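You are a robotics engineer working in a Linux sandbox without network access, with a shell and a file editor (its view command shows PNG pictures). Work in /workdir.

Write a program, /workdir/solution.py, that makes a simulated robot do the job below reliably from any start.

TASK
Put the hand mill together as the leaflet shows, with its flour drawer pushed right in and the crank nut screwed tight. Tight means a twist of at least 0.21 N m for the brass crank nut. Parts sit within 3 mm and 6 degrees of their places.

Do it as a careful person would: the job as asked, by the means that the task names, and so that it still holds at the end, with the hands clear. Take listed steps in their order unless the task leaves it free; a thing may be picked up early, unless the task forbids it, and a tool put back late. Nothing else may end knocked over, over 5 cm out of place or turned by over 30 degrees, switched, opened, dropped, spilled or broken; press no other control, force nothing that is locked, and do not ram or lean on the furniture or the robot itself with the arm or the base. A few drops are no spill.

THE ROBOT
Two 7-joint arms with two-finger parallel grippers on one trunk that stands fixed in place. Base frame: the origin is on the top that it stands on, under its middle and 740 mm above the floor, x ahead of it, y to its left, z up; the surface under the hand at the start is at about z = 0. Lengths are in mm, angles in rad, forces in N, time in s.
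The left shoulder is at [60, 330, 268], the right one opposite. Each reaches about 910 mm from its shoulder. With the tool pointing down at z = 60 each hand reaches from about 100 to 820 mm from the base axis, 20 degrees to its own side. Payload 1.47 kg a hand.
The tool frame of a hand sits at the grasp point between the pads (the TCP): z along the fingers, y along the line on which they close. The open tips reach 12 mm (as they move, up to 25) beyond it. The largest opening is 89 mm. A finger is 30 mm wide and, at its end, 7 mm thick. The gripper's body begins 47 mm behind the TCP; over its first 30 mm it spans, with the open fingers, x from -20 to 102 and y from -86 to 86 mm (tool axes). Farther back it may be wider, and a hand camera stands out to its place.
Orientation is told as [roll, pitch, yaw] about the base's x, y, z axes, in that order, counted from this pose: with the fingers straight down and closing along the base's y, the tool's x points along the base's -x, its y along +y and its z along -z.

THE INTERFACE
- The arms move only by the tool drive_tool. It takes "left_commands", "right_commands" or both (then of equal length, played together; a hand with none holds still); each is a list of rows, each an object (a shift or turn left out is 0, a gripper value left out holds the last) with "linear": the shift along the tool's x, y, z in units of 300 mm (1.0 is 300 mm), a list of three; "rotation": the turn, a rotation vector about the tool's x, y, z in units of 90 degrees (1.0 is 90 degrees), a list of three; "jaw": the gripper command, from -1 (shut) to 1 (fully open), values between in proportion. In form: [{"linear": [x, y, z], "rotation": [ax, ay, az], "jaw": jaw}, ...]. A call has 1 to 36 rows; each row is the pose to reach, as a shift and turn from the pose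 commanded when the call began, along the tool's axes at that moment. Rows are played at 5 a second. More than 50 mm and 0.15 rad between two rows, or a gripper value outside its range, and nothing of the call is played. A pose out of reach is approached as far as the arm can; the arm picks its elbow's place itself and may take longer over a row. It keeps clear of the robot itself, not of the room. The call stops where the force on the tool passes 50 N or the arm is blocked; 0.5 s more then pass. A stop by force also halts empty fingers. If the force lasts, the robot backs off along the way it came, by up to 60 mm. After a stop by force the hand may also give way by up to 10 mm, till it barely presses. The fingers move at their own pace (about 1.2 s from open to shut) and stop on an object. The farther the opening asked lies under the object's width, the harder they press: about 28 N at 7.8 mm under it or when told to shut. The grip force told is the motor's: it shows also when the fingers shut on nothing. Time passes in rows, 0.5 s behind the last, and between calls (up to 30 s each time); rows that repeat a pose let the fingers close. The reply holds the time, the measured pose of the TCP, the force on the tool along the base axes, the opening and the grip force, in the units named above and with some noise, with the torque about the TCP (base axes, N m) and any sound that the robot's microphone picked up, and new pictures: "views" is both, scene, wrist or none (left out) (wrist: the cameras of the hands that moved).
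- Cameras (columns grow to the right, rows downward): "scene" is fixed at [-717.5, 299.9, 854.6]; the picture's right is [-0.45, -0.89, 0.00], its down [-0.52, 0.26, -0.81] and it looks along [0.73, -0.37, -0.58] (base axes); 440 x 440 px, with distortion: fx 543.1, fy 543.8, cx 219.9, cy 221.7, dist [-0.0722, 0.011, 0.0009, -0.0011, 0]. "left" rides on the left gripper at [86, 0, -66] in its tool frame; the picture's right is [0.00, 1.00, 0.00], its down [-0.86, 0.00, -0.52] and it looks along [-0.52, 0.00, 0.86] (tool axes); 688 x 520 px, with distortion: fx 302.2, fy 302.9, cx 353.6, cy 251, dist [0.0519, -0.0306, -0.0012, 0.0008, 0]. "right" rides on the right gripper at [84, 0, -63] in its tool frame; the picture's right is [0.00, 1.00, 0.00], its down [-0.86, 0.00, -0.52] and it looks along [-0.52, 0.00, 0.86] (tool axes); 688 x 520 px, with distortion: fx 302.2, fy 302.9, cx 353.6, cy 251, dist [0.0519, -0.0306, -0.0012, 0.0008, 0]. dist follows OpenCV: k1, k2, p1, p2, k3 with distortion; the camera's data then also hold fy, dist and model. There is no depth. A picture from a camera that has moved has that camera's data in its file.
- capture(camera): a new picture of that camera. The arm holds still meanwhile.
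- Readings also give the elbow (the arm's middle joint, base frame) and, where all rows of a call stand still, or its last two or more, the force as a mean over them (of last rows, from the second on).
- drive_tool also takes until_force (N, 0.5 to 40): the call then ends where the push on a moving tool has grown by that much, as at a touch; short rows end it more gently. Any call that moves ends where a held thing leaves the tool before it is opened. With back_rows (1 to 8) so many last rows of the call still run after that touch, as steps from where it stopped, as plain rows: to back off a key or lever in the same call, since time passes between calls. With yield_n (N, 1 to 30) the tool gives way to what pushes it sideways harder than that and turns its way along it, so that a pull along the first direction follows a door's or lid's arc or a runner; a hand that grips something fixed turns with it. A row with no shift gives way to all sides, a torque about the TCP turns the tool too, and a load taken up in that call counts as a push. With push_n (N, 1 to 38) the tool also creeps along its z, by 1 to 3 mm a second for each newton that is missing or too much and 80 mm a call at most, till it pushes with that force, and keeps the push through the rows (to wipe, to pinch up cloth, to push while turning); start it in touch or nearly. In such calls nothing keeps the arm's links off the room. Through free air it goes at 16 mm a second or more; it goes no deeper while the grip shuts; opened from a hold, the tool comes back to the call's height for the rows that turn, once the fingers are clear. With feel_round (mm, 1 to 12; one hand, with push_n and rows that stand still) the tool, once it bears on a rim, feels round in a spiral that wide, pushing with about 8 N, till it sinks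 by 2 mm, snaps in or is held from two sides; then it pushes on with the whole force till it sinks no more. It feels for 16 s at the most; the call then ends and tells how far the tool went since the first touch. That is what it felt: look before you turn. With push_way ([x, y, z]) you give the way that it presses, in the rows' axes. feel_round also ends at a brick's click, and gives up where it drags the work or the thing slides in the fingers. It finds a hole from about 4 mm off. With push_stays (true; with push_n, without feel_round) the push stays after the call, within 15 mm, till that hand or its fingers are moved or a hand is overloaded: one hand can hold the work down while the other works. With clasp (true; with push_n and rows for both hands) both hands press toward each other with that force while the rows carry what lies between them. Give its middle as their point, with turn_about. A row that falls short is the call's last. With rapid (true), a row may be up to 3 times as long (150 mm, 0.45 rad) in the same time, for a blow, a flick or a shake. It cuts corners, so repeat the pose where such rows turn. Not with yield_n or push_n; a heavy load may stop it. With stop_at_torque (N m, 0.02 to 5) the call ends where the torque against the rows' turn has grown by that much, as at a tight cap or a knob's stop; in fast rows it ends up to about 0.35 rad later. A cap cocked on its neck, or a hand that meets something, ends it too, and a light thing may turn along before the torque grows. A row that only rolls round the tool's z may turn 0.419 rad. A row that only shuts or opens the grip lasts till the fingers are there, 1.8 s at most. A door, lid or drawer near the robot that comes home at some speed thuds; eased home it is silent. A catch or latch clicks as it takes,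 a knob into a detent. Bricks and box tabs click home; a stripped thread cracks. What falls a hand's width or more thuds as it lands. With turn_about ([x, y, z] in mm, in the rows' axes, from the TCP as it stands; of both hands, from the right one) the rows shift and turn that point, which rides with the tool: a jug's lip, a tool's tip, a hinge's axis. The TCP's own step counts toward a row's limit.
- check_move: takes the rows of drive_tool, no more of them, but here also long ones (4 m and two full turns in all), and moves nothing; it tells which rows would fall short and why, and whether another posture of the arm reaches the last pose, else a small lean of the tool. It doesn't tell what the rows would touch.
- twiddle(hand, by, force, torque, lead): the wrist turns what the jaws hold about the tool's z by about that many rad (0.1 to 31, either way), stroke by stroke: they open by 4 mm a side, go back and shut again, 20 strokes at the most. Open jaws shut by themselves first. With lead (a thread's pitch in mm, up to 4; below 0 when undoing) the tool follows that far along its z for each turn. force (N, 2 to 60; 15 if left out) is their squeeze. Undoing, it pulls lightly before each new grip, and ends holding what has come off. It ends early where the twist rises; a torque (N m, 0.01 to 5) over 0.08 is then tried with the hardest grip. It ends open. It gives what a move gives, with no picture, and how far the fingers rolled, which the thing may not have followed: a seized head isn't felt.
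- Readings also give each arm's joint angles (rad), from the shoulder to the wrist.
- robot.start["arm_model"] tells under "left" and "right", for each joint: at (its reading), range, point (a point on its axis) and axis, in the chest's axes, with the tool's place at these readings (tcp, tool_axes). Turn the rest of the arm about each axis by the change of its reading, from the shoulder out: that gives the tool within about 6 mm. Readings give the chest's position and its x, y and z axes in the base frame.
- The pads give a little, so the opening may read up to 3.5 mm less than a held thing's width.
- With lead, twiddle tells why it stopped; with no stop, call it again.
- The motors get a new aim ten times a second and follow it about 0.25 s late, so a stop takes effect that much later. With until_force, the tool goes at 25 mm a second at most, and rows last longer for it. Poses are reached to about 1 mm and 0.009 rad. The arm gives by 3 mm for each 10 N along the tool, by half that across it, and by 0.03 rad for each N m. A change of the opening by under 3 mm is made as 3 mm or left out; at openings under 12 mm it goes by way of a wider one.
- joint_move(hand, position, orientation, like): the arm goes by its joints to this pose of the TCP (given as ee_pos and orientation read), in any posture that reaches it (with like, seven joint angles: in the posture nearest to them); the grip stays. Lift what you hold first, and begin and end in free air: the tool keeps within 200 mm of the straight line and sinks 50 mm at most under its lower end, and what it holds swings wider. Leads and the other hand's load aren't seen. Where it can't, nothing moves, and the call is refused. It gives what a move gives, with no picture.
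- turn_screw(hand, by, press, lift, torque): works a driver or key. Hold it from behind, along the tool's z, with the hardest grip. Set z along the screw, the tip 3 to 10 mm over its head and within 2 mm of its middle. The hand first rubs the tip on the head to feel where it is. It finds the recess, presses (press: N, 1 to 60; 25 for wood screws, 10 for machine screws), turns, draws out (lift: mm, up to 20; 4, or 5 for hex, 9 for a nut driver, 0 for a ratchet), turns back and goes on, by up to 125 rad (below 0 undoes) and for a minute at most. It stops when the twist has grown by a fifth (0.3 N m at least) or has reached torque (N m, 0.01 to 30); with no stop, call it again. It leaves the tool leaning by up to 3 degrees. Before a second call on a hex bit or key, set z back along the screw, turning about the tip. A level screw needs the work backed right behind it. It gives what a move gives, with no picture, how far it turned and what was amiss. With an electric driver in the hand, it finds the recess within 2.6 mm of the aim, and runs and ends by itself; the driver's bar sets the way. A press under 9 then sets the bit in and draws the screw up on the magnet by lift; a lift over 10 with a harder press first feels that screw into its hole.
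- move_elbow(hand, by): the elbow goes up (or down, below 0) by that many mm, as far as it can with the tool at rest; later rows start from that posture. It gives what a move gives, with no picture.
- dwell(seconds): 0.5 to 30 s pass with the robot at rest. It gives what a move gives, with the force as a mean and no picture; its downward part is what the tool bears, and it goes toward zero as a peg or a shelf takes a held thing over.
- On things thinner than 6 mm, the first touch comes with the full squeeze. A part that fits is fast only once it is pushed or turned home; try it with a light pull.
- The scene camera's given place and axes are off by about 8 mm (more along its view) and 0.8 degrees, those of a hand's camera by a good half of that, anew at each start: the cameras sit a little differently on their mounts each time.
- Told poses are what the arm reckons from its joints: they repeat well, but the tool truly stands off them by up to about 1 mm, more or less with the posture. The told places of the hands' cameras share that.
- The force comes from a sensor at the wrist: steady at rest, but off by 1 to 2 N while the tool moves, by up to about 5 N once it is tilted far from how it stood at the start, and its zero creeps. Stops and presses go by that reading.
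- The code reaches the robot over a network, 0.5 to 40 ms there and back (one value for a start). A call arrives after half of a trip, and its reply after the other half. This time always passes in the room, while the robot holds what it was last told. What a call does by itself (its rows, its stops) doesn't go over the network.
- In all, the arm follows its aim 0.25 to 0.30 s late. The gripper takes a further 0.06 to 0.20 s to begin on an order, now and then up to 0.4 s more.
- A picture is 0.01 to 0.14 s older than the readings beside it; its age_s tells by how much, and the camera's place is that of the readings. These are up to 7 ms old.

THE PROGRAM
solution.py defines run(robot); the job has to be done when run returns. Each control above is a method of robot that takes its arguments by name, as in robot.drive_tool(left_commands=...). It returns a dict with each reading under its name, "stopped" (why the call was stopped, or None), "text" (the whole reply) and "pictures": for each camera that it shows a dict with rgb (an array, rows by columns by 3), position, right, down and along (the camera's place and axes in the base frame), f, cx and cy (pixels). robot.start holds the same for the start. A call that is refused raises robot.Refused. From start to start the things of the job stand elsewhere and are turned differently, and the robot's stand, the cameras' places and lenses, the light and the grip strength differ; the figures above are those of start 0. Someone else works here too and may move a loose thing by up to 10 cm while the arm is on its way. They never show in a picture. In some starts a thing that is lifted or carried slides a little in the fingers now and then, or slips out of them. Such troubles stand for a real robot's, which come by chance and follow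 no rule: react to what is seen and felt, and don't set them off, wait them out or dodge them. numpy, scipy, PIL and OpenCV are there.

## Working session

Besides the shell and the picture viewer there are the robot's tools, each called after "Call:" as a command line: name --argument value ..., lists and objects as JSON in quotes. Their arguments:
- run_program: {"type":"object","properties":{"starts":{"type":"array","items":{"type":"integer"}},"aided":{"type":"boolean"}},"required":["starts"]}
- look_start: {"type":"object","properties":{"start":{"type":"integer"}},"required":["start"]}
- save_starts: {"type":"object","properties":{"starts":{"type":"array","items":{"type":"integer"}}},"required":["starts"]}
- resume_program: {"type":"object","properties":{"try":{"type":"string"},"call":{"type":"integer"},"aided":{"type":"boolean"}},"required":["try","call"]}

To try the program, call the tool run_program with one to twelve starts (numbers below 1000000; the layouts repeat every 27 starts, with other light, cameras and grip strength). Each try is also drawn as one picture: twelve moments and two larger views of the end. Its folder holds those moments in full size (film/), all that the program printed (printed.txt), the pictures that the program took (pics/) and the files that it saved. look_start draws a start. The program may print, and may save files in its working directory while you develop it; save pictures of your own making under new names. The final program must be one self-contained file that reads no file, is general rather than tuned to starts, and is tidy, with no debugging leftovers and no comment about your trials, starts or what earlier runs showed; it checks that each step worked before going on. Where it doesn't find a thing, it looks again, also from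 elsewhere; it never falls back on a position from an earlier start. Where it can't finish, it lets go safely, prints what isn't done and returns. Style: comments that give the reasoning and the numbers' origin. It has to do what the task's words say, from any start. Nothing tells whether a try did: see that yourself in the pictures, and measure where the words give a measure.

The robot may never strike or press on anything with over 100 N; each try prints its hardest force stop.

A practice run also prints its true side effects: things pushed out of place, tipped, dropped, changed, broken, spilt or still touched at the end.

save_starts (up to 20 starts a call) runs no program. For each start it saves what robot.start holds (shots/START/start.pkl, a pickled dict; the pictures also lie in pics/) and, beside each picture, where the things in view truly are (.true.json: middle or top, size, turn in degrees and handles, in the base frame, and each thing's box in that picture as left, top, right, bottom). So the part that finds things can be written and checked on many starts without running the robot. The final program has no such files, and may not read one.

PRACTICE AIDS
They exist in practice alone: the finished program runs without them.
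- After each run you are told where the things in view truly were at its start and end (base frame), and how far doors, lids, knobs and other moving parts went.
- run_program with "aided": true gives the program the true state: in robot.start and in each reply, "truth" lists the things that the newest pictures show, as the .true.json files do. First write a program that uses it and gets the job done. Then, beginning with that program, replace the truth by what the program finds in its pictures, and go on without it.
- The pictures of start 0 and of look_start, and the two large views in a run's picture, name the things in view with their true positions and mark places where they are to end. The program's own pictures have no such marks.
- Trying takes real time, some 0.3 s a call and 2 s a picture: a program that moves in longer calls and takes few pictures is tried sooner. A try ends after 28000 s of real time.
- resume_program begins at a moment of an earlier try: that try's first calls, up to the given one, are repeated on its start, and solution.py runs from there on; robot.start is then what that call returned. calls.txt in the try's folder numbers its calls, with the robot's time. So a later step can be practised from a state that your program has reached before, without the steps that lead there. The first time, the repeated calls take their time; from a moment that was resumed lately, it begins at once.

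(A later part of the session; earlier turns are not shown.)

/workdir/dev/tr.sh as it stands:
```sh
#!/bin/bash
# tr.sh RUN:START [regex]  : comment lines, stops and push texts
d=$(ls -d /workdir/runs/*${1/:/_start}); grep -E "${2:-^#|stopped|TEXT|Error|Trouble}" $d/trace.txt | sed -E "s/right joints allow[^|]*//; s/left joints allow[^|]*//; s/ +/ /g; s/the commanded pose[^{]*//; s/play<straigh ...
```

Call:
run_program --starts '[2,7,13]' --aided true

```text
start 2: the program ran to its end; ended at 641 s after 300 calls; force stops 0; side effects: none; picture: runs/018_start2/film.png
truly, at the start (base frame, mm): hand mill base middle [291.0, -352.0, 49.0], turned -21.0 degrees; flour drawer middle [332.0, -118.0, 20.0], turned 40.0 degrees; grey bed stone middle [522.0, -375.0, 12.0], turned 47.0 degrees; beige runner stone middle [429.0, -99.0, 20.0], turned 130.0 degrees; stone casing middle [381.0, 11.0, 33.0], turned -62.0 degrees; mill cover middle [137.0, -67.0, 14.0], turned -28.0 degrees; blue hopper middle [482.0, -252.0, 30.0], turned 116.0 degrees; drive shaft middle [649.0, -240.0, 80.0], turned -22.0 degrees; mill crank middle [360.0, 200.0, 23.0], turned -88.0 degrees; brass crank nut middle [637.0, -358.0, 9.0], turned -39.0 degrees; mill leaflet middle [674.0, -21.0, 133.0], turned -47.0 degrees; shaft holder middle [649.0, -240.0, 20.0], turned -22.0 degrees
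truly, at the end (base frame, mm): hand mill base middle [291.0, -352.0, 49.0], turned -21.0 degrees; flour drawer middle [330.0, -119.0, 20.0], turned 39.0 degrees; grey bed stone middle [298.0, -334.0, 74.0], turned 158.0 degrees; beige runner stone middle [298.0, -334.0, 106.0], turned 164.0 degrees; stone casing middle [298.0, -334.0, 95.0], turned -94.0 degrees; mill cover middle [297.0, -334.0, 135.0], turned -60.0 degrees; blue hopper middle [298.0, -334.0, 164.0], turned 164.0 degrees; drive shaft middle [298.0, -334.0, 182.0], turned 71.0 degrees; mill crank middle [302.0, -335.0, 251.0], turned -20.0 degrees; brass crank nut middle [298.0, -334.0, 248.0], turned 48.0 degrees
TROUBLE drawer the fingers did not close on the drawer
TROUBLE drawer the fingers did not close on the drawer
TROUBLE drawer the fingers did not close on the drawer
TROUBLE drawer the fingers did not close on the drawer
TROUBLE drawer the fingers did not close on the drawer
TROUBLE drawer the fingers did not close on the drawer
cpu 20 calls 300 pics 75

start 7: the program ran to its end; ended at 74 s after 47 calls; force stops 0; side effects: none; picture: runs/018_start7/film.png
truly, at the start (base frame, mm): hand mill base middle [276.0, -149.0, 49.0], turned -31.0 degrees; flour drawer middle [85.0, -83.0, 20.0], turned 108.0 degrees; grey bed stone middle [412.0, -31.0, 12.0], turned 80.0 degrees; beige runner stone middle [384.0, -277.0, 20.0], turned -149.0 degrees; stone casing middle [265.0, 78.0, 33.0], turned -36.0 degrees; mill cover middle [106.0, 116.0, 14.0], turned -11.0 degrees; blue hopper middle [511.0, -124.0, 30.0], turned -144.0 degrees; drive shaft middle [591.0, -355.0, 80.0], turned -74.0 degrees; mill crank middle [279.0, 253.0, 23.0], turned 61.0 degrees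; brass crank nut middle [486.0, -276.0, 9.0], turned 56.0 degrees; mill leaflet middle [554.0, 84.0, 133.0], turned -49.0 degrees; shaft holder middle [591.0, -355.0, 20.0], turned -74.0 degrees
truly, at the end (base frame, mm): hand mill base middle [276.0, -149.0, 49.0], turned -31.0 degrees; flour drawer middle [313.0, -392.0, 20.0], turned 23.0 degrees; grey bed stone middle [412.0, -31.0, 12.0], turned 80.0 degrees; beige runner stone middle [384.0, -277.0, 20.0], turned -149.0 degrees; stone casing middle [265.0, 78.0, 33.0], turned -36.0 degrees; mill cover middle [106.0, 116.0, 14.0], turned -11.0 degrees; blue hopper middle [511.0, -124.0, 30.0], turned -144.0 degrees; drive shaft middle [591.0, -355.0, 80.0], turned -74.0 degrees; mill crank middle [279.0, 253.0, 23.0], turned 61.0 degrees; brass crank nut middle [486.0, -276.0, 9.0], turned 56.0 degrees; shaft holder middle [591.0, -355.0, 20.0], turned -74.0 degrees
TROUBLE drawer the drawer is no longer where it was
<run_path>.Trouble: the left hand was held up on its way
cpu 8 calls 47 pics 13

start 13: the program ran to its end; ended at 68 s after 43 calls; force stops 0; side effects: none; picture: runs/018_start13/film.png
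truly, at the start (base frame, mm): hand mill base middle [316.0, -164.0, 49.0], turned -49.0 degrees; flour drawer middle [107.0, -102.0, 20.0], turned 39.0 degrees; grey bed stone middle [221.0, -293.0, 12.0], turned -128.0 degrees; beige runner stone middle [261.0, -381.0, 20.0], turned 145.0 degrees; stone casing middle [210.0, 6.0, 33.0], turned -22.0 degrees; mill cover middle [125.0, 144.0, 14.0], turned 129.0 degrees; blue hopper middle [379.0, -332.0, 30.0], turned -107.0 degrees; drive shaft middle [565.0, -365.0, 80.0], turned -57.0 degrees; mill crank middle [335.0, 245.0, 23.0], turned 55.0 degrees; brass crank nut middle [579.0, -470.0, 9.0], turned -50.0 degrees; mill leaflet middle [507.0, -43.0, 133.0], turned -46.0 degrees; shaft holder middle [565.0, -365.0, 20.0], turned -57.0 degrees
truly, at the end (base frame, mm): hand mill base middle [316.0, -164.0, 49.0], turned -49.0 degrees; flour drawer middle [107.0, -102.0, 20.0], turned 39.0 degrees; grey bed stone middle [258.0, 99.0, 12.0], turned 68.0 degrees; beige runner stone middle [261.0, -381.0, 20.0], turned 145.0 degrees; stone casing middle [210.0, 6.0, 33.0], turned -22.0 degrees; mill cover middle [125.0, 144.0, 14.0], turned 129.0 degrees; blue hopper middle [379.0, -332.0, 30.0], turned -107.0 degrees; drive shaft middle [565.0, -365.0, 80.0], turned -57.0 degrees; mill crank middle [335.0, 245.0, 23.0], turned 55.0 degrees; brass crank nut middle [579.0, -470.0, 9.0], turned -50.0 degrees; mill leaflet middle [507.0, -43.0, 133.0], turned -46.0 degrees
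<run_path>.Trouble: the left arm found no free way
cpu 4 calls 43 pics 11
```

```bash
cd /workdir; dev/tr.sh 018:2 'grip<pick|short|sits|TEXT|to go|crank to|measure (nut|crank) [0-9]|twiddle|torque' 260 | cut -c1-250 | sed -E 's/ aim \[[^]]*\]//' | tail -62; echo; tail -22 runs/018_start7/trace.txt | sed -E 's/ +/ /g' | cut -c1-330 | grep -v "^ " | tail -8; echo; tail -32 runs/018_start13/trace.txt | sed -E 's/ +/ /g' | cut -c1-230 | tail -22
```

```text
38 t=52.7 r play<grip<pick<attempt 1 off [-0. 0.5 -0. ] [ 4. -0. -1.] F [0. 0.3 0. ] M [-0.03 0. 0.02] w 70.3 
43 t=56.8 r play<grip<pick<attempt 1 off [-0.1 -0.1 -0.2] [ 5. -0. -1.] F [ 0.2 0. -0.4] M [0.02 0.05 0.02] w 70.3 
48 t=65.9 r play<grip<pick<attempt 1 off [-0.1 -0.1 -0.4] [-4. 1. -2.] F [ 0.1 -0.1 0.1] M [0. 0.02 0.01] w 61.6 
49 t=66.9 r play<grip<pick<attempt 1 off [-0.1 -0.1 -0.3] [-4. 1. -2.] F [ 0.1 -0.2 -0.2] M [0.03 0.03 0.01] w 70.0 
54 t=71.0 r play<grip<pick<attempt 1 off [-0.4 0.1 -0.1] [-0. 1. 0.] F [ 0.2 -0.1 -0.3] M [0.02 0.03 0.01] w 70.0 
59 t=79.2 r play<grip<pick<attempt 1 off [ 0.1 0.1 -0.6] [-2. 1. -5.] F [0. 0.3 0. ] M [-0.04 0.01 0.02] w 61.6 
60 t=80.2 r play<grip<pick<attempt 1 off [ 0.1 0.2 -0.5] [-2. 1. -5.] F [ 0.3 0.2 -0.3] M [-0.03 0.05 0.02] w 70.3 
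65 t=84.3 r play<grip<pick<attempt 1 off [-0. -0.5 -0. ] [ 0. 1. -1.] F [ 0.2 0.1 -0.3] M [-0.01 0.04 0.01] w 70.3 
70 t=92.7 r play<grip<pick<attempt 1 off [-0.1 0.6 -0.1] [-1. 1. 2.] F [ 0. -0.1 0.3] M [0.01 0.02 0.01] w 61.6 
71 t=93.9 r play<grip<pick<attempt 1 off [-0.1 0.6 -0. ] [-1. 1. 2.] F [ 0.3 0.1 -0.2] M [-0.02 0.04 0.01] w 70.3 
76 t=98.0 r play<grip<pick<attempt 1 off [-0.3 0. -0.2] [-1. 1. 2.] F [ 0.1 0. -0.3] M [0. 0.02 0.01] w 70.3 
81 t=109.0 r play<grip<pick<attempt 1 off [-0.2 -0.3 -0.5] [ 4. -1. -1.] F [-0.3 -0.2 2.8] M [ 0.05 -0.02 0.03] w 61.6 
82 t=110.2 r play<grip<pick<attempt 1 off [-0.1 -0.3 -0.3] [-3. -3. 2.] F [ 0. 0.2 -0.1] M [-0.03 0.01 0.02] w 70.3 
87 t=114.6 r play<grip<pick<attempt 1 off [-0.2 -0.1 0.1] [1. 0. 2.] F [ 0.1 0.1 -0.3] M [0. 0.03 0.01] w 74.5 
92 t=123.8 r play<grip<pick<attempt 1 off [-0.1 0. -0. ] [-2. -0. 2.] F [0.1 0.6 0. ] M [-0.08 0.01 0.01] w 58.1 
# bed stone short -0.3 0.5 [0. 0.4 0.4]
# bed stone sits [-0.6 -0.09 62.68 -0. -0. 3.14]
104 t=143.1 r play<grip<pick<attempt 1 off [ 0.3 -0.4 0.3] [0. 0. 0.] F [-0.1 0.2 -0.2] M [-0.03 -0.02 0.01] w 74.5 
110 t=154.1 r play<grip<pick<attempt 1 off [-0. -0. -0.] [-0. -2. -0.] F [-0.3 0.3 0.2] M [-0.01 0. 0.03] w 57.7 
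# runner stone short 8.1 8.2 [ 1.2 0.7 -2.5]
 TEXT t: 167.2 | 
# runner stone short 1.0 1.0 [ 0.6 0.4 -2. ]
# runner stone sits [-0.39 -0.24 86.55 0. -0. 1.17]
125 t=172.3 r play<grip<pick<attempt 1 off [-0.8 -0.5 0.3] [0. 0. 0.] F [ 0. 0.5 -0.4] M [-0.08 -0.01 0.01] w 88.9 
131 t=182.3 r play<grip<pick<attempt 1 off [0.2 0.3 0.2] [-3. -4. 1.] F [0.4 0.4 0.2] M [-0.09 0.03 0.02] w 84.0 
# casing short -0.3 -0.2 [0.1 0.7 0.5]
# casing sits [-1.07 -0.77 61.61 0. 0. -1.57]
144 t=207.3 r play<grip<pick<attempt 1 off [-0.7 -0.3 -0.2] [0. 0. 0.] F [0. 0.6 0. ] M [-0.1 -0.01 0.01] w 70.0 
149 t=216.5 r play<grip<pick<attempt 1 off [ 0. 0.3 -0.2] [-0. -2. -2.] F [0.1 0.4 0.4] M [-0.08 0.03 0.01] w 53.5 
# cover short -0.1 0.0 [0.8 0.1 0.3]
# cover sits [ -1.02 -0.96 120.52 0. 0. -0.39]
160 t=230.3 r play<grip<pick<attempt 1 off [-0.4 -0.7 0.1] [0. 0. 0.] F [ 0.2 0.3 -0.1] M [-0.05 0.03 0.01] w 31.5 
166 t=239.3 r play<grip<pick<attempt 1 off [ 0.2 -0.3 0.4] [ 2. -0. -0.] F [0.2 0.7 0.1] M [-0.05 0.02 0.01] w 22.4 
# hopper short -0.0 0.1 [0.5 0.3 0.5]
# hopper sits [ -1.62 -1.49 134.07 -0. 0. -3.14]
177 t=253.7 r play<grip<pick<attempt 1 off [-1.1 -0.2 0.2] [-1. -0. 0.] F [ 0.3 0.4 -0.2] M [-0.06 0.04 0. ] w 34.6 
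183 t=263.0 r play<grip<pick<attempt 1 off [ 0. 0. -0.] [ 3. -5. 2.] F [0. 0.1 0. ] M [-0.08 0.02 0.01] w 14.3 
# shaft short -1.7 -1.7 [-0.2 0.3 2. ]
# shaft sits [ -2.24 -1.49 110.02 0.01 0. -0.4 ]
197 t=291.5 r play<grip<pick<attempt 1 off [-0.6 -0.1 -0.2] [-3. 1. -1.] F [ 0.2 0.4 -0.1] M [-0.06 0.03 0.01] w 39.5 
203 t=303.4 r play<grip<pick<attempt 1 off [-0. -0.1 0.9] [ 0. -2. 9.] F [0.5 0.2 0.1] M [-0.01 0.05 0.01] w 24.8 
# crank short -0.1 0.3 [0. 0.4 0.3]
# crank sits [ -2.39 -2.14 228.55 0.01 -0. -1.97]
216 t=323.0 r play<grip<pick<attempt 1 off [-0.3 -0.9 0.2] [0. 0. 0.] F [0.3 0.3 0.2] M [-0.04 0.04 0.01] w 44.1 
222 t=333.8 r play<grip<pick<attempt 1 off [-0.4 0.7 -0.3] [ 0. 2. -3.] F [0.4 0.5 0.3] M [-0.05 0.07 0.01] w 28.7 
# nut short -1.0 0.7 [0.8 0.2 0.2]
231 t=412.6 r run_nut_down<fit_nut<fit_part<attempt 0 {'by': 31, 'torque': 0.15, 'lead': 1.25} off [-0. -1.8 4.3] [ 8. -9. 537.] F [ 0.9 -0.2 -0.1] M [0.02 0.14 0.01] w 44.1 {'fingers rolled': 13.09, 'strokes': 5}
 TEXT t: 412.6 | fingers rolled: 13.09 | strokes: 5
232 t=482.8 r run_nut_down<fit_nut<fit_part<attempt 0 {'by': 29.00734155810323, 'torque': 0.15, 'lead': 1.25} off [0.4 1. 4.2] [ 2. 5. -2434.] F [ 0.6 0.5 -0.2] M [-0.08 0.1 0.01] w 44.1 {'fingers rolled': 19.548, 'strokes':
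 TEXT t: 482.8 | fingers rolled: 19.548 | strokes: 7
233 t=528.3 r run_nut_down<fit_nut<fit_part<attempt 0 {'by': 9.459341558103233, 'torque': 0.15, 'lead': 1.25} off [ 0.1 -0.2 1.6] [-2. -6. 5.] F [ 0.7 0.5 -0.2] M [-0.07 0.12 0.01] w 44.1 {'fingers rolled': 9.442, 'strokes':
 TEXT t: 528.3 | fingers rolled: 9.442 | strokes: 3
# to go 0.7681724309364597
# crank to turn 3.269246999298053
245 t=550.2 r play<turn_nut<turn_crank_to<tighten 28 {'stop_at_torque': 0.2} off [-0.1 -0.6 0.1] [ 3. -0. -1.] F [0.7 0.6 0.2] M [-0.07 0.11 0.04] w 30.1 
# crank to turn 0.05993726508855168
255 t=563.0 r play<turn_nut<turn_crank_to<tighten 1 {'stop_at_torque': 0.2} off [ 0.1 -0. -0.4] [ 0. 2. -2.] F [0.8 0.4 0.1] M [-0.1 0.14 0.07] w 30.1 
# crank to turn 0.019892562841331785
275 t=599.4 r play<turn_nut<tighten<fit_nut 35 {'stop_at_torque': 0.3} off [ 0.3 0.2 -0.2] [ 4. 2. -191.] F [0.3 0.6 0.1] M [-0.11 0.12 0.04] w 29.0 stopped in row 31 (right hand): the torque grew by the amount asked; 
# crank to turn 2.606913462534783
294 t=633.5 r play<turn_nut<turn_crank_to<fit_nut 22 {'stop_at_torque': 0.2} off [ 0.1 -0.6 -0.1] [ 3. -2. 1.] F [ 1. 0.5 -0.1] M [-0.1 0.16 0.04] w 29.0 
# crank to turn 0.024866569743753286

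<run_path>.Lost: the drawer is no longer where it was

During handling of the above exception, another exception occurred:

Traceback (most recent call last):
<run_path>.Trouble: the left hand was held up on its way
# cpu 8 calls 47 pics 13

42 t=67.3 l leg<<genexpr><try_travel<travel 0 aim [100.5 -95.3 110. ] off [ 0.2 0.8 -0. ] [3. 0. 3.] F [ 0.4 0.1 -0.3] M [-0.02 0.07 0. ] w 70.3 
43 t=68.4 l leg<<genexpr><try_travel<travel 0 aim [100.5 -95.3 110. ] off [ 0.2 0.8 -0. ] [3. 0. 3.] F [ 0.3 0.2 -0.3] M [-0.03 0.06 0. ] w 70.3 
Traceback (most recent call last):
 File "solution.py", line 1855, in run
 _run(rb)
 ~~~~^^^^
 File "solution.py", line 1790, in run
 Job(robot).run()
 ~~~~~~~~~~~~~~^^
 File "solution.py", line 1770, in run
 if self.attempt(step):
 ~~~~~~~~~~~~^^^^^^
 File "solution.py", line 1761, in attempt
 self.pick(self.things[step.name], plan)
 ~~~~~~~~~^^^^^^^^^^^^^^^^^^^^^^^^^^^^^^
 File "solution.py", line 1429, in pick
 arm.travel(plan.posture)
 ~~~~~~~~~~^^^^^^^^^^^^^^
 File "solution.py", line 957, in travel
 raise Trouble(f"the {self.name} arm found no free way")
<run_path>.Trouble: the left arm found no free way
# cpu 4 calls 43 pics 11
```

```bash
cd /workdir; ls; ls dev dev/src; wc -l dev/src/*.py; cat dev/build.sh; cat dev/src/00_head.py dev/src/10_kin.py
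```

```text
__pycache__
dev
pics
runs
shots
solution.py
start0
dev:
build.sh
bundle.pkl
bundle.py
common.py
data.py
e1.py
e2.py
e3.py
e4.py
evid.py
hook_aid.py
hook_log.py
k0.py
kin0.py
lay.py
lay.txt
lay0.png
lay1.png
lg.py
mont.py
p0.txt
p1.txt
plot.py
rect.py
scenes0.png
scenes1.png
scenes2.png
sph.py
sph2.py
src
src_v1
src_v2
t_cal.py
t_cam.py
t_d1.py
t_d2.py
t_d3.py
t_d4.py
t_fing.py
t_h.py
t_p2.py
t_p3.py
t_p4.py
t_plan.py
t_top.py
t_wall.py
t_x.py
t_z.py
tr.sh
tri.py
truthmap.py
v.png
v2.png
xlib.py

dev/src:
00_head.py
10_kin.py
20_parts.py
22_mill.py
30_view.py
32_fit.py
40_move.py
50_room.py
55_plan.py
60_job.py
  163 dev/src/00_head.py
  135 dev/src/10_kin.py
   85 dev/src/20_parts.py
   60 dev/src/22_mill.py
  100 dev/src/30_view.py
  130 dev/src/32_fit.py
  304 dev/src/40_move.py
  153 dev/src/50_room.py
  140 dev/src/55_plan.py
  520 dev/src/60_job.py
 1790 total
#!/bin/bash
# build.sh [hook files...]
cd /workdir; cat dev/src/*.py > solution.py
for h in "$@"; do cat dev/hook_$h.py >> solution.py; done
python3 -m py_compile solution.py && wc -l solution.py
"""Puts the hand mill together as its leaflet shows.

Lengths are in mm, angles in rad, forces in N; a pose is a 4 x 4 matrix in the base frame.
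"""
import copy
from collections import namedtuple

import cv2
import numpy as np
from scipy.linalg import block_diag
from scipy.sparse.csgraph import dijkstra
from scipy.spatial import ConvexHull
from scipy.spatial.distance import cdist
from scipy.spatial.transform import Rotation


class Trouble(Exception):
    """A step did not work out; the text says what was seen or felt."""


class Lost(Trouble):
    """A thing is not where it was taken to be."""

    def __init__(self, text, thing):
        super().__init__(text)
        self.thing = thing


class Slipped(Trouble):
    """The part is no longer in the hand."""


# ---------------------------------------------------------------------------------------------
# Poses and solids
# ---------------------------------------------------------------------------------------------

def axis_turn(angle, i, j):
    """Rotation matrices that turn axis i toward axis j."""
    angle = np.asarray(angle, float)
    turn = np.zeros(angle.shape + (3, 3))
    turn[..., 3 - i - j, 3 - i - j] = 1
    turn[..., i, i] = turn[..., j, j] = np.cos(angle)
    turn[..., j, i] = np.sin(angle)
    turn[..., i, j] = -np.sin(angle)
    return turn


def rot_z(angle):
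    return axis_turn(angle, 0, 1)


def rot_y(angle):
    return axis_turn(angle, 2, 0)


def wrap(angle, period=2 * np.pi):
    return (angle + period / 2) % period - period / 2


def pose_of(place=(0, 0, 0), turn=np.eye(3)):
    pose = np.eye(4)
    pose[:3, :3], pose[:3, 3] = turn, place
    return pose


def upright(x=0.0, y=0.0, z=0.0, yaw=0.0):
    return pose_of((x, y, z), rot_z(yaw))


def raised(pose, by):
    return upright(z=by) @ pose


def inverse(pose):
    return pose_of(-pose[:3, :3].T @ pose[:3, 3], pose[:3, :3].T)


def carried(pose, points):
    return points @ pose[:3, :3].T + pose[:3, 3]


def small_move(six):
    """The pose made of a shift and a rotation vector."""
    return pose_of(six[:3], Rotation.from_rotvec(six[3:]).as_matrix())


def six_of(pose):
    return np.r_[pose[:3, 3], Rotation.from_matrix(pose[:3, :3]).as_rotvec()]


def yaw_of(pose):
    return np.arctan2(pose[1, 0] - pose[0, 1], pose[0, 0] + pose[1, 1])


def tilt_of(pose):
    return np.arccos(min(1.0, abs(pose[2, 2])))


def apart(a, b):
    return np.linalg.norm(a[:3, 3] - b[:3, 3])


# The tool's axes at orientation [0, 0, 0]: fingers down, closing along y.
DOWN = pose_of(turn=np.diag([-1.0, 1.0, -1.0]))


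def block(x0, x1, y0, y1, z0, z1):
    """A solid is its pose and (half length, half width, half height, radius of its corners)."""
    return (upright((x0 + x1) / 2, (y0 + y1) / 2, (z0 + z1) / 2),
            np.array([(x1 - x0) / 2, (y1 - y0) / 2, (z1 - z0) / 2, 0.0]))


def drum(radius, z0, z1, x=0.0, y=0.0):
    return upright(x, y, (z0 + z1) / 2), np.array([0.0, 0.0, (z1 - z0) / 2, radius])


def placed(pose, solids):
    return [(pose @ own, size) for own, size in solids]


class Solids:
    """Solids stacked in arrays, for testing many points or rays at once."""

    def __init__(self, solids):
        poses = np.array([pose for pose, _ in solids])
        self.size = np.array([size for _, size in solids], np.float32)
        self.axes = poses[:, :3, :3].transpose(1, 2, 0).reshape(3, -1).astype(np.float32)
        self.offset = np.einsum("mi,mij->jm", poses[:, :3, 3], poses[:, :3, :3]).astype(np.float32)

    def local(self, points):
        """x, y and z of each point in each solid's own axes."""
        flat = points.reshape(-1, 3).astype(np.float32) @ self.axes
        return np.moveaxis(flat.reshape(points.shape[:-1] + self.offset.shape) - self.offset, -2, 0)

    def outside_outline(self, x, y):
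        u, v = np.abs(x) - self.size[:, 0], np.abs(y) - self.size[:, 1]
        return self.box_distance(u, v) - self.size[:, 3]

    @staticmethod
    def box_distance(u, v):
        a, b = np.maximum(u, 0), np.maximum(v, 0)
        return np.sqrt(a * a + b * b) + np.minimum(np.maximum(u, v), 0)

    def distance(self, points):
        x, y, z = self.local(points)
        return self.box_distance(self.outside_outline(x, y), np.abs(z) - self.size[:, 2])

    def hide(self, points, eye):
        """Which points lie behind a solid. The first 3 mm of a ray are left out, so that a
        solid does not hide its own edges; the rest has to miss each outline by 0.3 mm."""
        way = eye - points
        way /= np.linalg.norm(way, axis=1, keepdims=True)
        start = self.local(points + 3 * way)
        step = self.local(eye)[:, None] - start
        with np.errstate(divide="ignore", invalid="ignore"):
            ends = (np.array([-1, 1])[:, None, None] * self.size[:, 2] - start[2]) / step[2]
            nearest = -(start[:2] * step[:2]).sum(0) / (step[:2] ** 2).sum(0)
        first, last = np.maximum(ends.min(0), 0), np.minimum(ends.max(0), 1)
        # Only the stretch of the ray near the solid needs testing.
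        span = (self.size[:, :2].sum(1) + 1) / np.maximum(np.hypot(step[0], step[1]), 1)
        along = np.clip(nearest + np.linspace(-1, 1, 21)[:, None, None] * span, first, last)
        gap = self.outside_outline(start[0] + along * step[0], start[1] + along * step[1]).min(0)
        return ((first < last) & (gap < 0.3)).any(1)


# ---------------------------------------------------------------------------------------------
# The arms' build
# ---------------------------------------------------------------------------------------------
# From robot.start["arm_model"] with all joints turned to zero: the arm then points straight up,
# its joints turn about z, y, z, y, z, y, z, and the left arm is the right one's mirror image.
# Joint angles in this file count the right arm's way for both.
UPPER_ARM = np.array([52.5, 0.0, 293.0])
FOREARM = np.array([-77.5, 0.0, 342.5])
WRIST_TO_TCP = np.array([-76.0, 0.0, 246.8])
FLANGE_TO_TOOL = np.diag([-1.0, -1.0, 1.0])
STRETCHED = np.arctan2(52.5, 293.0) + np.arctan2(77.5, 342.5)  # the elbow's angle at full reach


def beads(link, start, end, radius, count):
    """A row of spheres (link, x, y, z, radius) in a link's axes."""
    return [(link, *centre, radius) for centre in np.linspace(start, end, count)]


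# The links as spheres, fitted to their outlines in pictures. The housings of elbow and wrist
# are covered on both sides.
LINKS = np.array(
    beads(0, (0, 0, -235), (0, 0, -85), 52, 5) + beads(0, (0, -10, -45), (0, -15, 0), 53, 2)
    + beads(1, (0, 72, 0), (0, 72, 135), 52, 4) + beads(1, (0, 10, 140), (0, 0, 190), 50, 2)
    + beads(2, (-52, 0, -60), (-45, -55, -45), 50, 2) + beads(2, (0, -60, 0), (0, 0, 0), 50, 2)
    + beads(3, (0, 60, 0), (-77, 60, 100), 48, 3) + beads(3, (-77, 10, 120), (-77, 0, 175), 46, 2)
    + beads(4, (0, 0, -125), (0, 0, -70), 43, 2) + beads(4, (0, -35, -10), (0, 35, -10), 45, 2)
    + beads(5, (-35, 0, 0), (-76, 0, -5), 47, 2) + beads(5, (-76, 0, 40), (-76, 0, 80), 43, 2))

# The mast between the arms, triangulated from pictures: foot, bracket, leaning pole and head.
MAST = [drum(52, 0, 60), block(-105, 68, -32, 32, 60, 122), block(-200, -80, -65, 65, 770, 890),
        (pose_of((-88, 0, 430), rot_y(-0.253)), drum(26, -345, 345)[1])]


def finger_reach(opening):
    """How far the tips stand beyond the TCP: they swing on 55 mm links, 12 when open, 25 at most."""
    return np.sqrt(55.0 ** 2 - (opening / 2 - 8.9) ** 2) - 30.0


def hand_spheres(opening):
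    """Fingers, knuckles, body, plug, cable box and camera as (x, y, z, radius) in tool axes."""
    tip, pad = finger_reach(opening), opening / 2
    half = [(x, pad + 3.5, tip - 4, 4) for x in (-11, -4, 4, 11)]
    half += [(x, pad + 6.5, tip - back, 7) for x in (-9, 0, 9) for back in (14, 27, 40)]
    half += [(0, pad + 14, tip - 58, 15), (0, pad + 30, tip - 77, 15), (0, pad / 2 + 40, -80, 14)]
    half += [(0, 12, -70, 23), (0, 34, -70, 23), (0, 24, -100, 30), (0, 18, -135, 35),
             (0, 42, -165, 14)]
    middle = [(87, 0, -71, 21), (92, 0, -88, 21), (68, 0, -103, 11), (48, 0, -119, 11),
              (-38, 0, -98, 22), (-38, 0, -114, 22)]
    return np.array(half + [(x, -y, z, r) for x, y, z, r in half] + middle, float)


class Build:
    """One arm's kinematics."""

    def __init__(self, name, start):
        model = start["arm_model"][name]
        self.name = name
        self.shoulder = np.add(start["chest position"], model["point"][0])
        self.mirror = np.sign(model["axis"][0][2])
        self.signs = np.array([self.mirror, 1] * 3 + [self.mirror])
        self.low, self.high = np.sort(np.array(model["range"]) * self.signs[:, None], axis=1).T

    def frames(self, q):
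        """Origins and axes of the seven links, the last one being the tool's."""
        axes, turn = [], np.eye(3)
        for joint in range(7):
            turn = turn @ (rot_y if joint % 2 else rot_z)(q[..., joint])
            axes.append(turn)
        axes[6] = axes[6] @ FLANGE_TO_TOOL
        shoulder = self.shoulder + 0 * q[..., :3]
        elbow = shoulder + axes[2] @ UPPER_ARM
        wrist = elbow + axes[3] @ FOREARM
        tcp = wrist + axes[5] @ WRIST_TO_TCP
        return (np.stack([shoulder, shoulder, elbow, elbow, wrist, wrist, tcp], -2),
                np.stack(axes, -3))

    def tool_at(self, q):
        origins, axes = self.frames(q)
        return pose_of(origins[6], axes[6])

    def spheres(self, q, hand):
        """Centres and radii of the links' spheres, followed by those of the hand."""
        origins, axes = self.frames(q)
        link = np.r_[LINKS[:, 0].astype(int), np.full(len(hand), 6)]
        own = np.r_[LINKS[:, 1:4] * [1, self.mirror, 1], hand[:, :3]]
        centres = origins[..., link, :] + np.einsum("...nij,nj->...ni", axes[..., link, :, :], own)
        return centres, np.r_[LINKS[:, 4], hand[:, 3]]

    def postures(self, tool):
        """All postures that reach a pose, for a fine row of angles of the last joint.

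        That angle fixes the wrist; its distance from the shoulder fixes the elbow's angle; the
        forearm has to stand square to the sixth axis (two ways); the shoulder follows (two ways).
        """
        q7 = np.linspace(self.low[6], self.high[6], 161)
        link6 = tool[:3, :3] @ FLANGE_TO_TOOL @ rot_z(-q7)
        x6, z6 = link6[..., 0], link6[..., 2]
        span = tool[:3, 3] - link6 @ WRIST_TO_TCP - self.shoulder
        upper, fore = np.linalg.norm(UPPER_ARM), np.linalg.norm(FOREARM)
        bend = ((span ** 2).sum(1) - upper ** 2 - fore ** 2) / (2 * upper * fore)
        q4 = STRETCHED + np.arccos(np.clip(bend, -1, 1))
        span4 = rot_y(-q4) @ UPPER_ARM + FOREARM
        a, b = (span * z6).sum(1), -(span * x6).sum(1)
        lean = span4[:, 2] / np.hypot(a, b)
        found = []
        for side in (1, -1):
            q6 = wrap(np.arctan2(b, a) + side * np.arccos(np.clip(lean, -1, 1)))
            cos6, sin6 = np.cos(q6)[:, None], np.sin(q6)[:, None]
            z4, x5 = z6 * cos6 - x6 * sin6, z6 * sin6 + x6 * cos6
            x4 = (span - span4[:, 2:] * z4) / span4[:, :1]
            y4 = np.cross(z4, x4)
            q5 = np.arctan2((x5 * y4).sum(1), (x5 * x4).sum(1))
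            link3 = np.stack([x4, y4, z4], -1) @ rot_y(-q4)
            for flip in (1, -1):
                q = np.stack([np.arctan2(flip * link3[:, 1, 2], flip * link3[:, 0, 2]),
                              flip * np.arccos(np.clip(link3[:, 2, 2], -1, 1)),
                              np.arctan2(flip * link3[:, 2, 1], -flip * link3[:, 2, 0]),
                              q4, q5, q6, q7], -1)
                found.append(q[(np.abs(bend) < 1) & (np.abs(lean) < 1)])
        q = np.concatenate(found)
        return q[(self.room_to_limits(q).min(1) > 0.08) & (q[:, 3] > STRETCHED + 0.12)]

    def room_to_limits(self, q):
        return np.minimum(q - self.low, self.high - q)

    def strain(self, q):
        """How awkward postures are: joints near their ends, the elbow swung out of the upright
        plane, the wrist bent backward, or the arm near a posture where it loses a direction."""
        ends = (np.maximum(0.45 - self.room_to_limits(q), 0) ** 2).sum(-1)
        swung = 0.25 * q[..., 2] ** 2 + 0.15 * np.minimum(np.abs(q[..., 4]), 2) ** 2
        singular = (np.maximum(0.4 - np.abs(q[..., 5]), 0) ** 2
                    + np.maximum(STRETCHED + 0.5 - q[..., 3], 0) ** 2)
        return 20 * ends + swung + 15 * singular + 2.0 * (q[..., 5] < 0) + 0.02 * q[..., 6] ** 2
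```

```bash
cd /workdir; cat dev/src/20_parts.py dev/src/22_mill.py
```

```text
# ---------------------------------------------------------------------------------------------
# Describing things
# ---------------------------------------------------------------------------------------------
# An edge is a row of marks: place (3), the way out of the material (3), the way along (3),
# side and step. side: some edges show well only where the wall at them faces away from the camera
# (FAR) or toward it (NEAR). step: 1 where the picture gets brighter going out, -1 darker, 0 either.
ANY, FAR, NEAR = 0, -1, 1


def circle(radius, z, side=ANY, step=0, x=0.0, y=0.0):
    """A negative radius is a hole's."""
    angles = np.linspace(0, 2 * np.pi, 4 * int(3 + abs(radius) / 3), endpoint=False)
    out = rot_z(angles)[..., 0]
    return np.c_[out * abs(radius) + (x, y, z), out * np.sign(radius), rot_z(angles)[..., 1],
                 np.tile([side, step], (len(out), 1))]


def line(start, end, out, side=ANY, step=0):
    length = np.linalg.norm(np.subtract(end, start))
    count = 4 + int(length / 6)
    # The ends are left out: corners are rounded.
    places = np.linspace(start, end, 2 * count + 3)[2:-2:2]
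    return np.c_[places, np.tile([*out, *np.subtract(end, start) / length, side, step], (count, 1))]


def rectangle(x0, x1, y0, y1, z, side=ANY, step=0, hole=False, sides=range(4)):
    """sides: 0 lies at y0, 1 at x1, 2 at y1, 3 at x0."""
    corners = np.array([(x0, y0, z), (x1, y0, z), (x1, y1, z), (x0, y1, z), (x0, y0, z)], float)
    outs = np.array([(0, -1, 0), (1, 0, 0), (0, 1, 0), (-1, 0, 0)]) * (-1 if hole else 1)
    return np.concatenate([line(corners[k], corners[k + 1], outs[k], side, step) for k in sides])


def square(width, z, side=ANY, step=0):
    """A negative width is a hole's."""
    half = abs(width) / 2
    return rectangle(-half, half, -half, half, z, side, step, hole=width < 0)


class Thing:
    """Something on the table: its shape, and where it is known to be."""

    def __init__(self, name, solids, edges, patches=(), symmetry=1, margin=2.0):
        """symmetry: how many turns about z look alike; 0 for a round thing."""
        self.name, self.solids, self.patches = name, solids, patches
        self.edges = np.concatenate(edges)
        self.symmetry, self.margin = symmetry, margin
        self.height = max(pose[2, 3] + size[2] for pose, size in solids)
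        self.pose = None  # in the base frame, while it stands
        self.in_hand = None  # in the tool's axes, while it is held

    @property
    def held(self):
        return self.in_hand is not None

    def move(self, by):
        """by: a pose in the thing's own axes."""
        if self.held:
            self.in_hand = self.in_hand @ by
        else:
            self.pose = self.pose @ by

    def take_in(self, part):
        """Makes a part, where it stands, a piece of this thing."""
        own = inverse(self.pose) @ part.pose
        edges = part.edges.copy()
        edges[:, :9] = (edges[:, :9].reshape(-1, 3) @ own[:3, :3].T).reshape(-1, 9)
        edges[:, :3] += own[:3, 3]
        self.edges = np.r_[self.edges, edges]
        self.solids = self.solids + placed(own, part.solids)


def open_fingers():
    """The outline that the open fingers show to their hand's camera, in tool axes."""
    edges = []
    for side in (1, -1):
        pad, back = 44.75 * side, 51.6 * side
        edges += [line((-13, pad, 11.65), (13, pad, 11.65), (0, -side, 0), step=1),
                  line((-15.2, pad, 10), (-15.2, pad, -26), (0, -side, 0), step=1),
                  line((14.5, 47 * side, 11.5), (14.5, back, 11.5), (0, 0, 1), step=1),
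                  line((15.35, back, 10), (15.35, back, -3), (0, side, 0), step=1)]
    fingers = Thing("fingers", [drum(1, 0, 1)], edges)
    fingers.in_hand = np.eye(4)
    return fingers


# The leaflet is an A3 sheet that leans at 63 degrees; this is the middle of its lower edge.
SHEET = pose_of((0, -96.5, 0), axis_turn(np.radians(63), 1, 2))


def mill_things():
    """The mill's parts and what else stands on the table, as measured in close-up pictures.

    Each has its origin at its foot, on the mill's axis; the drawer's lies at the foot of its
    front's inner face. The base's and the drawer's fronts look along -y, the crank's knob along x.
    """
    return {thing.name: thing for thing in [
        Thing("base",
              [block(-75, 75, -115, 75, 0, 14), block(-65, 65, -70, 65, 14, 62), drum(49, 62, 70),
               block(-10, 10, -10, 10, 70, 84), drum(5, 84, 98)],
              [rectangle(-74.6, 74.6, -114.6, 74.6, 13.2, FAR, 1),
               rectangle(-64.8, 64.8, -69.8, 64.8, 61, ANY, -1),
               circle(48.8, 69.4, FAR, 1), circle(48.9, 62.2, NEAR, 1), circle(-42.4, 67.4, FAR, 1)],
              margin=1.5),
        Thing("drawer",
              [block(-28, 28, 0, 70, 0, 30), block(-31, 31, -8, 0, 0, 39), block(-9.5, 9.5, -30, -8, 10, 29)],
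              [rectangle(-27.9, 27.9, 0, 69.9, 30.2, FAR, -1, sides=(1, 2, 3)),
               rectangle(-27.5, 27.5, 0, 69.5, 0, NEAR, sides=(1, 2, 3)),
               rectangle(-24.2, 24.2, 3.9, 66, 30.5, FAR, -1, hole=True),
               rectangle(-30.7, 30.7, -7.8, -0.1, 38.6, FAR),
               line((-31, -7.5, 0), (31, -7.5, 0), (0, -1, 0), NEAR)]),
        Thing("bed stone", [drum(29, 0, 24)],
              [circle(28.9, 23.3), circle(28.9, 0, NEAR), square(-19.9, 23.8, ANY, -1)], symmetry=4),
        Thing("runner stone", [drum(29, 0, 24), drum(12.3, 24, 40)],
              [circle(29, 22.9, ANY, -1), circle(28.9, 0, NEAR), circle(12.1, 39.5, ANY, -1),
               square(-14, 39.5, FAR, -1)], symmetry=4),
        Thing("casing", [drum(42, 0, 66)],
              [circle(42, 65.5, ANY, -1), circle(-32.9, 63.9, FAR, -1), circle(41.7, 0, NEAR)], symmetry=0),
        Thing("cover", [drum(42, 7, 15), drum(27, 15, 27), drum(31, 0, 7)],
              [circle(41.9, 14.3, FAR), circle(41.8, 6.9, NEAR), circle(26.7, 26.1, NEAR, -1),
               circle(-19.6, 25.3, ANY, -1)], symmetry=0),
        Thing("hopper", [drum(17.5, 0, 12), drum(30, 12, 30), drum(43.5, 30, 60)],
              [circle(43.6, 59.7, FAR), circle(43.7, 42.5, NEAR), circle(-40.5, 59.6, ANY, -1),
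               circle(11.4, 59.5, ANY, -1), circle(-9.2, 59.9, FAR, -1), circle(-7.3, 57.7, NEAR, -1)], symmetry=0),
        Thing("holder", [block(-40, 40, -40, 40, 0, 8), drum(15, 8, 40)],
              [square(79.7, 7.1, FAR), square(80, 0.4, NEAR)], symmetry=4),
        Thing("shaft", [drum(7.2, 0, 121), drum(5, 121, 144)], [circle(3, 143.4, ANY, -1)], symmetry=4),
        Thing("crank",
              [block(-55, 76, -8, 8, 0, 5), drum(12.5, 0, 12), drum(17.5, 0, 15, x=-55), drum(11, 5, 42, x=70),
               drum(8, 42, 46, x=70)],
              [circle(12.5, 11.1, FAR), circle(12.2, 0.2, NEAR, 1), square(-10.6, 11.8),
               circle(17.8, 13.1, FAR, 1, x=-55), circle(16, 0.2, NEAR, 1, x=-55),
               circle(11, 39.4, x=70),
               rectangle(13, 58, -8, 8, 4.8, FAR, 1, sides=(0, 2)),
               rectangle(13, 58, -8, 8, 0.5, NEAR, 1, sides=(0, 2)),
               rectangle(-36, -13, -8, 8, 4.8, FAR, 1, sides=(0, 2))]),
        Thing("nut", [drum(14.7, 0, 17)],
              [circle(14.8, 16.8, ANY, -1), circle(14.6, 4.7, NEAR), circle(-4, 16.4, ANY, -1)], symmetry=0),
        Thing("leaflet",
              [(SHEET @ upright(0, 148.5, -15), np.array([210, 148.5, 16, 0])), block(-210, 210, 20, 97, 0, 235)],
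              [line((-210, -96, 2), (210, -96, 2), (0, -1, 0), ANY, -1),
               line((-210, -96, 2), (-210, 38, 265), (-1, 0, 0), ANY, -1),
               line((210, -96, 2), (210, 38, 265), (1, 0, 0), ANY, -1)], margin=4),
    ]}
```

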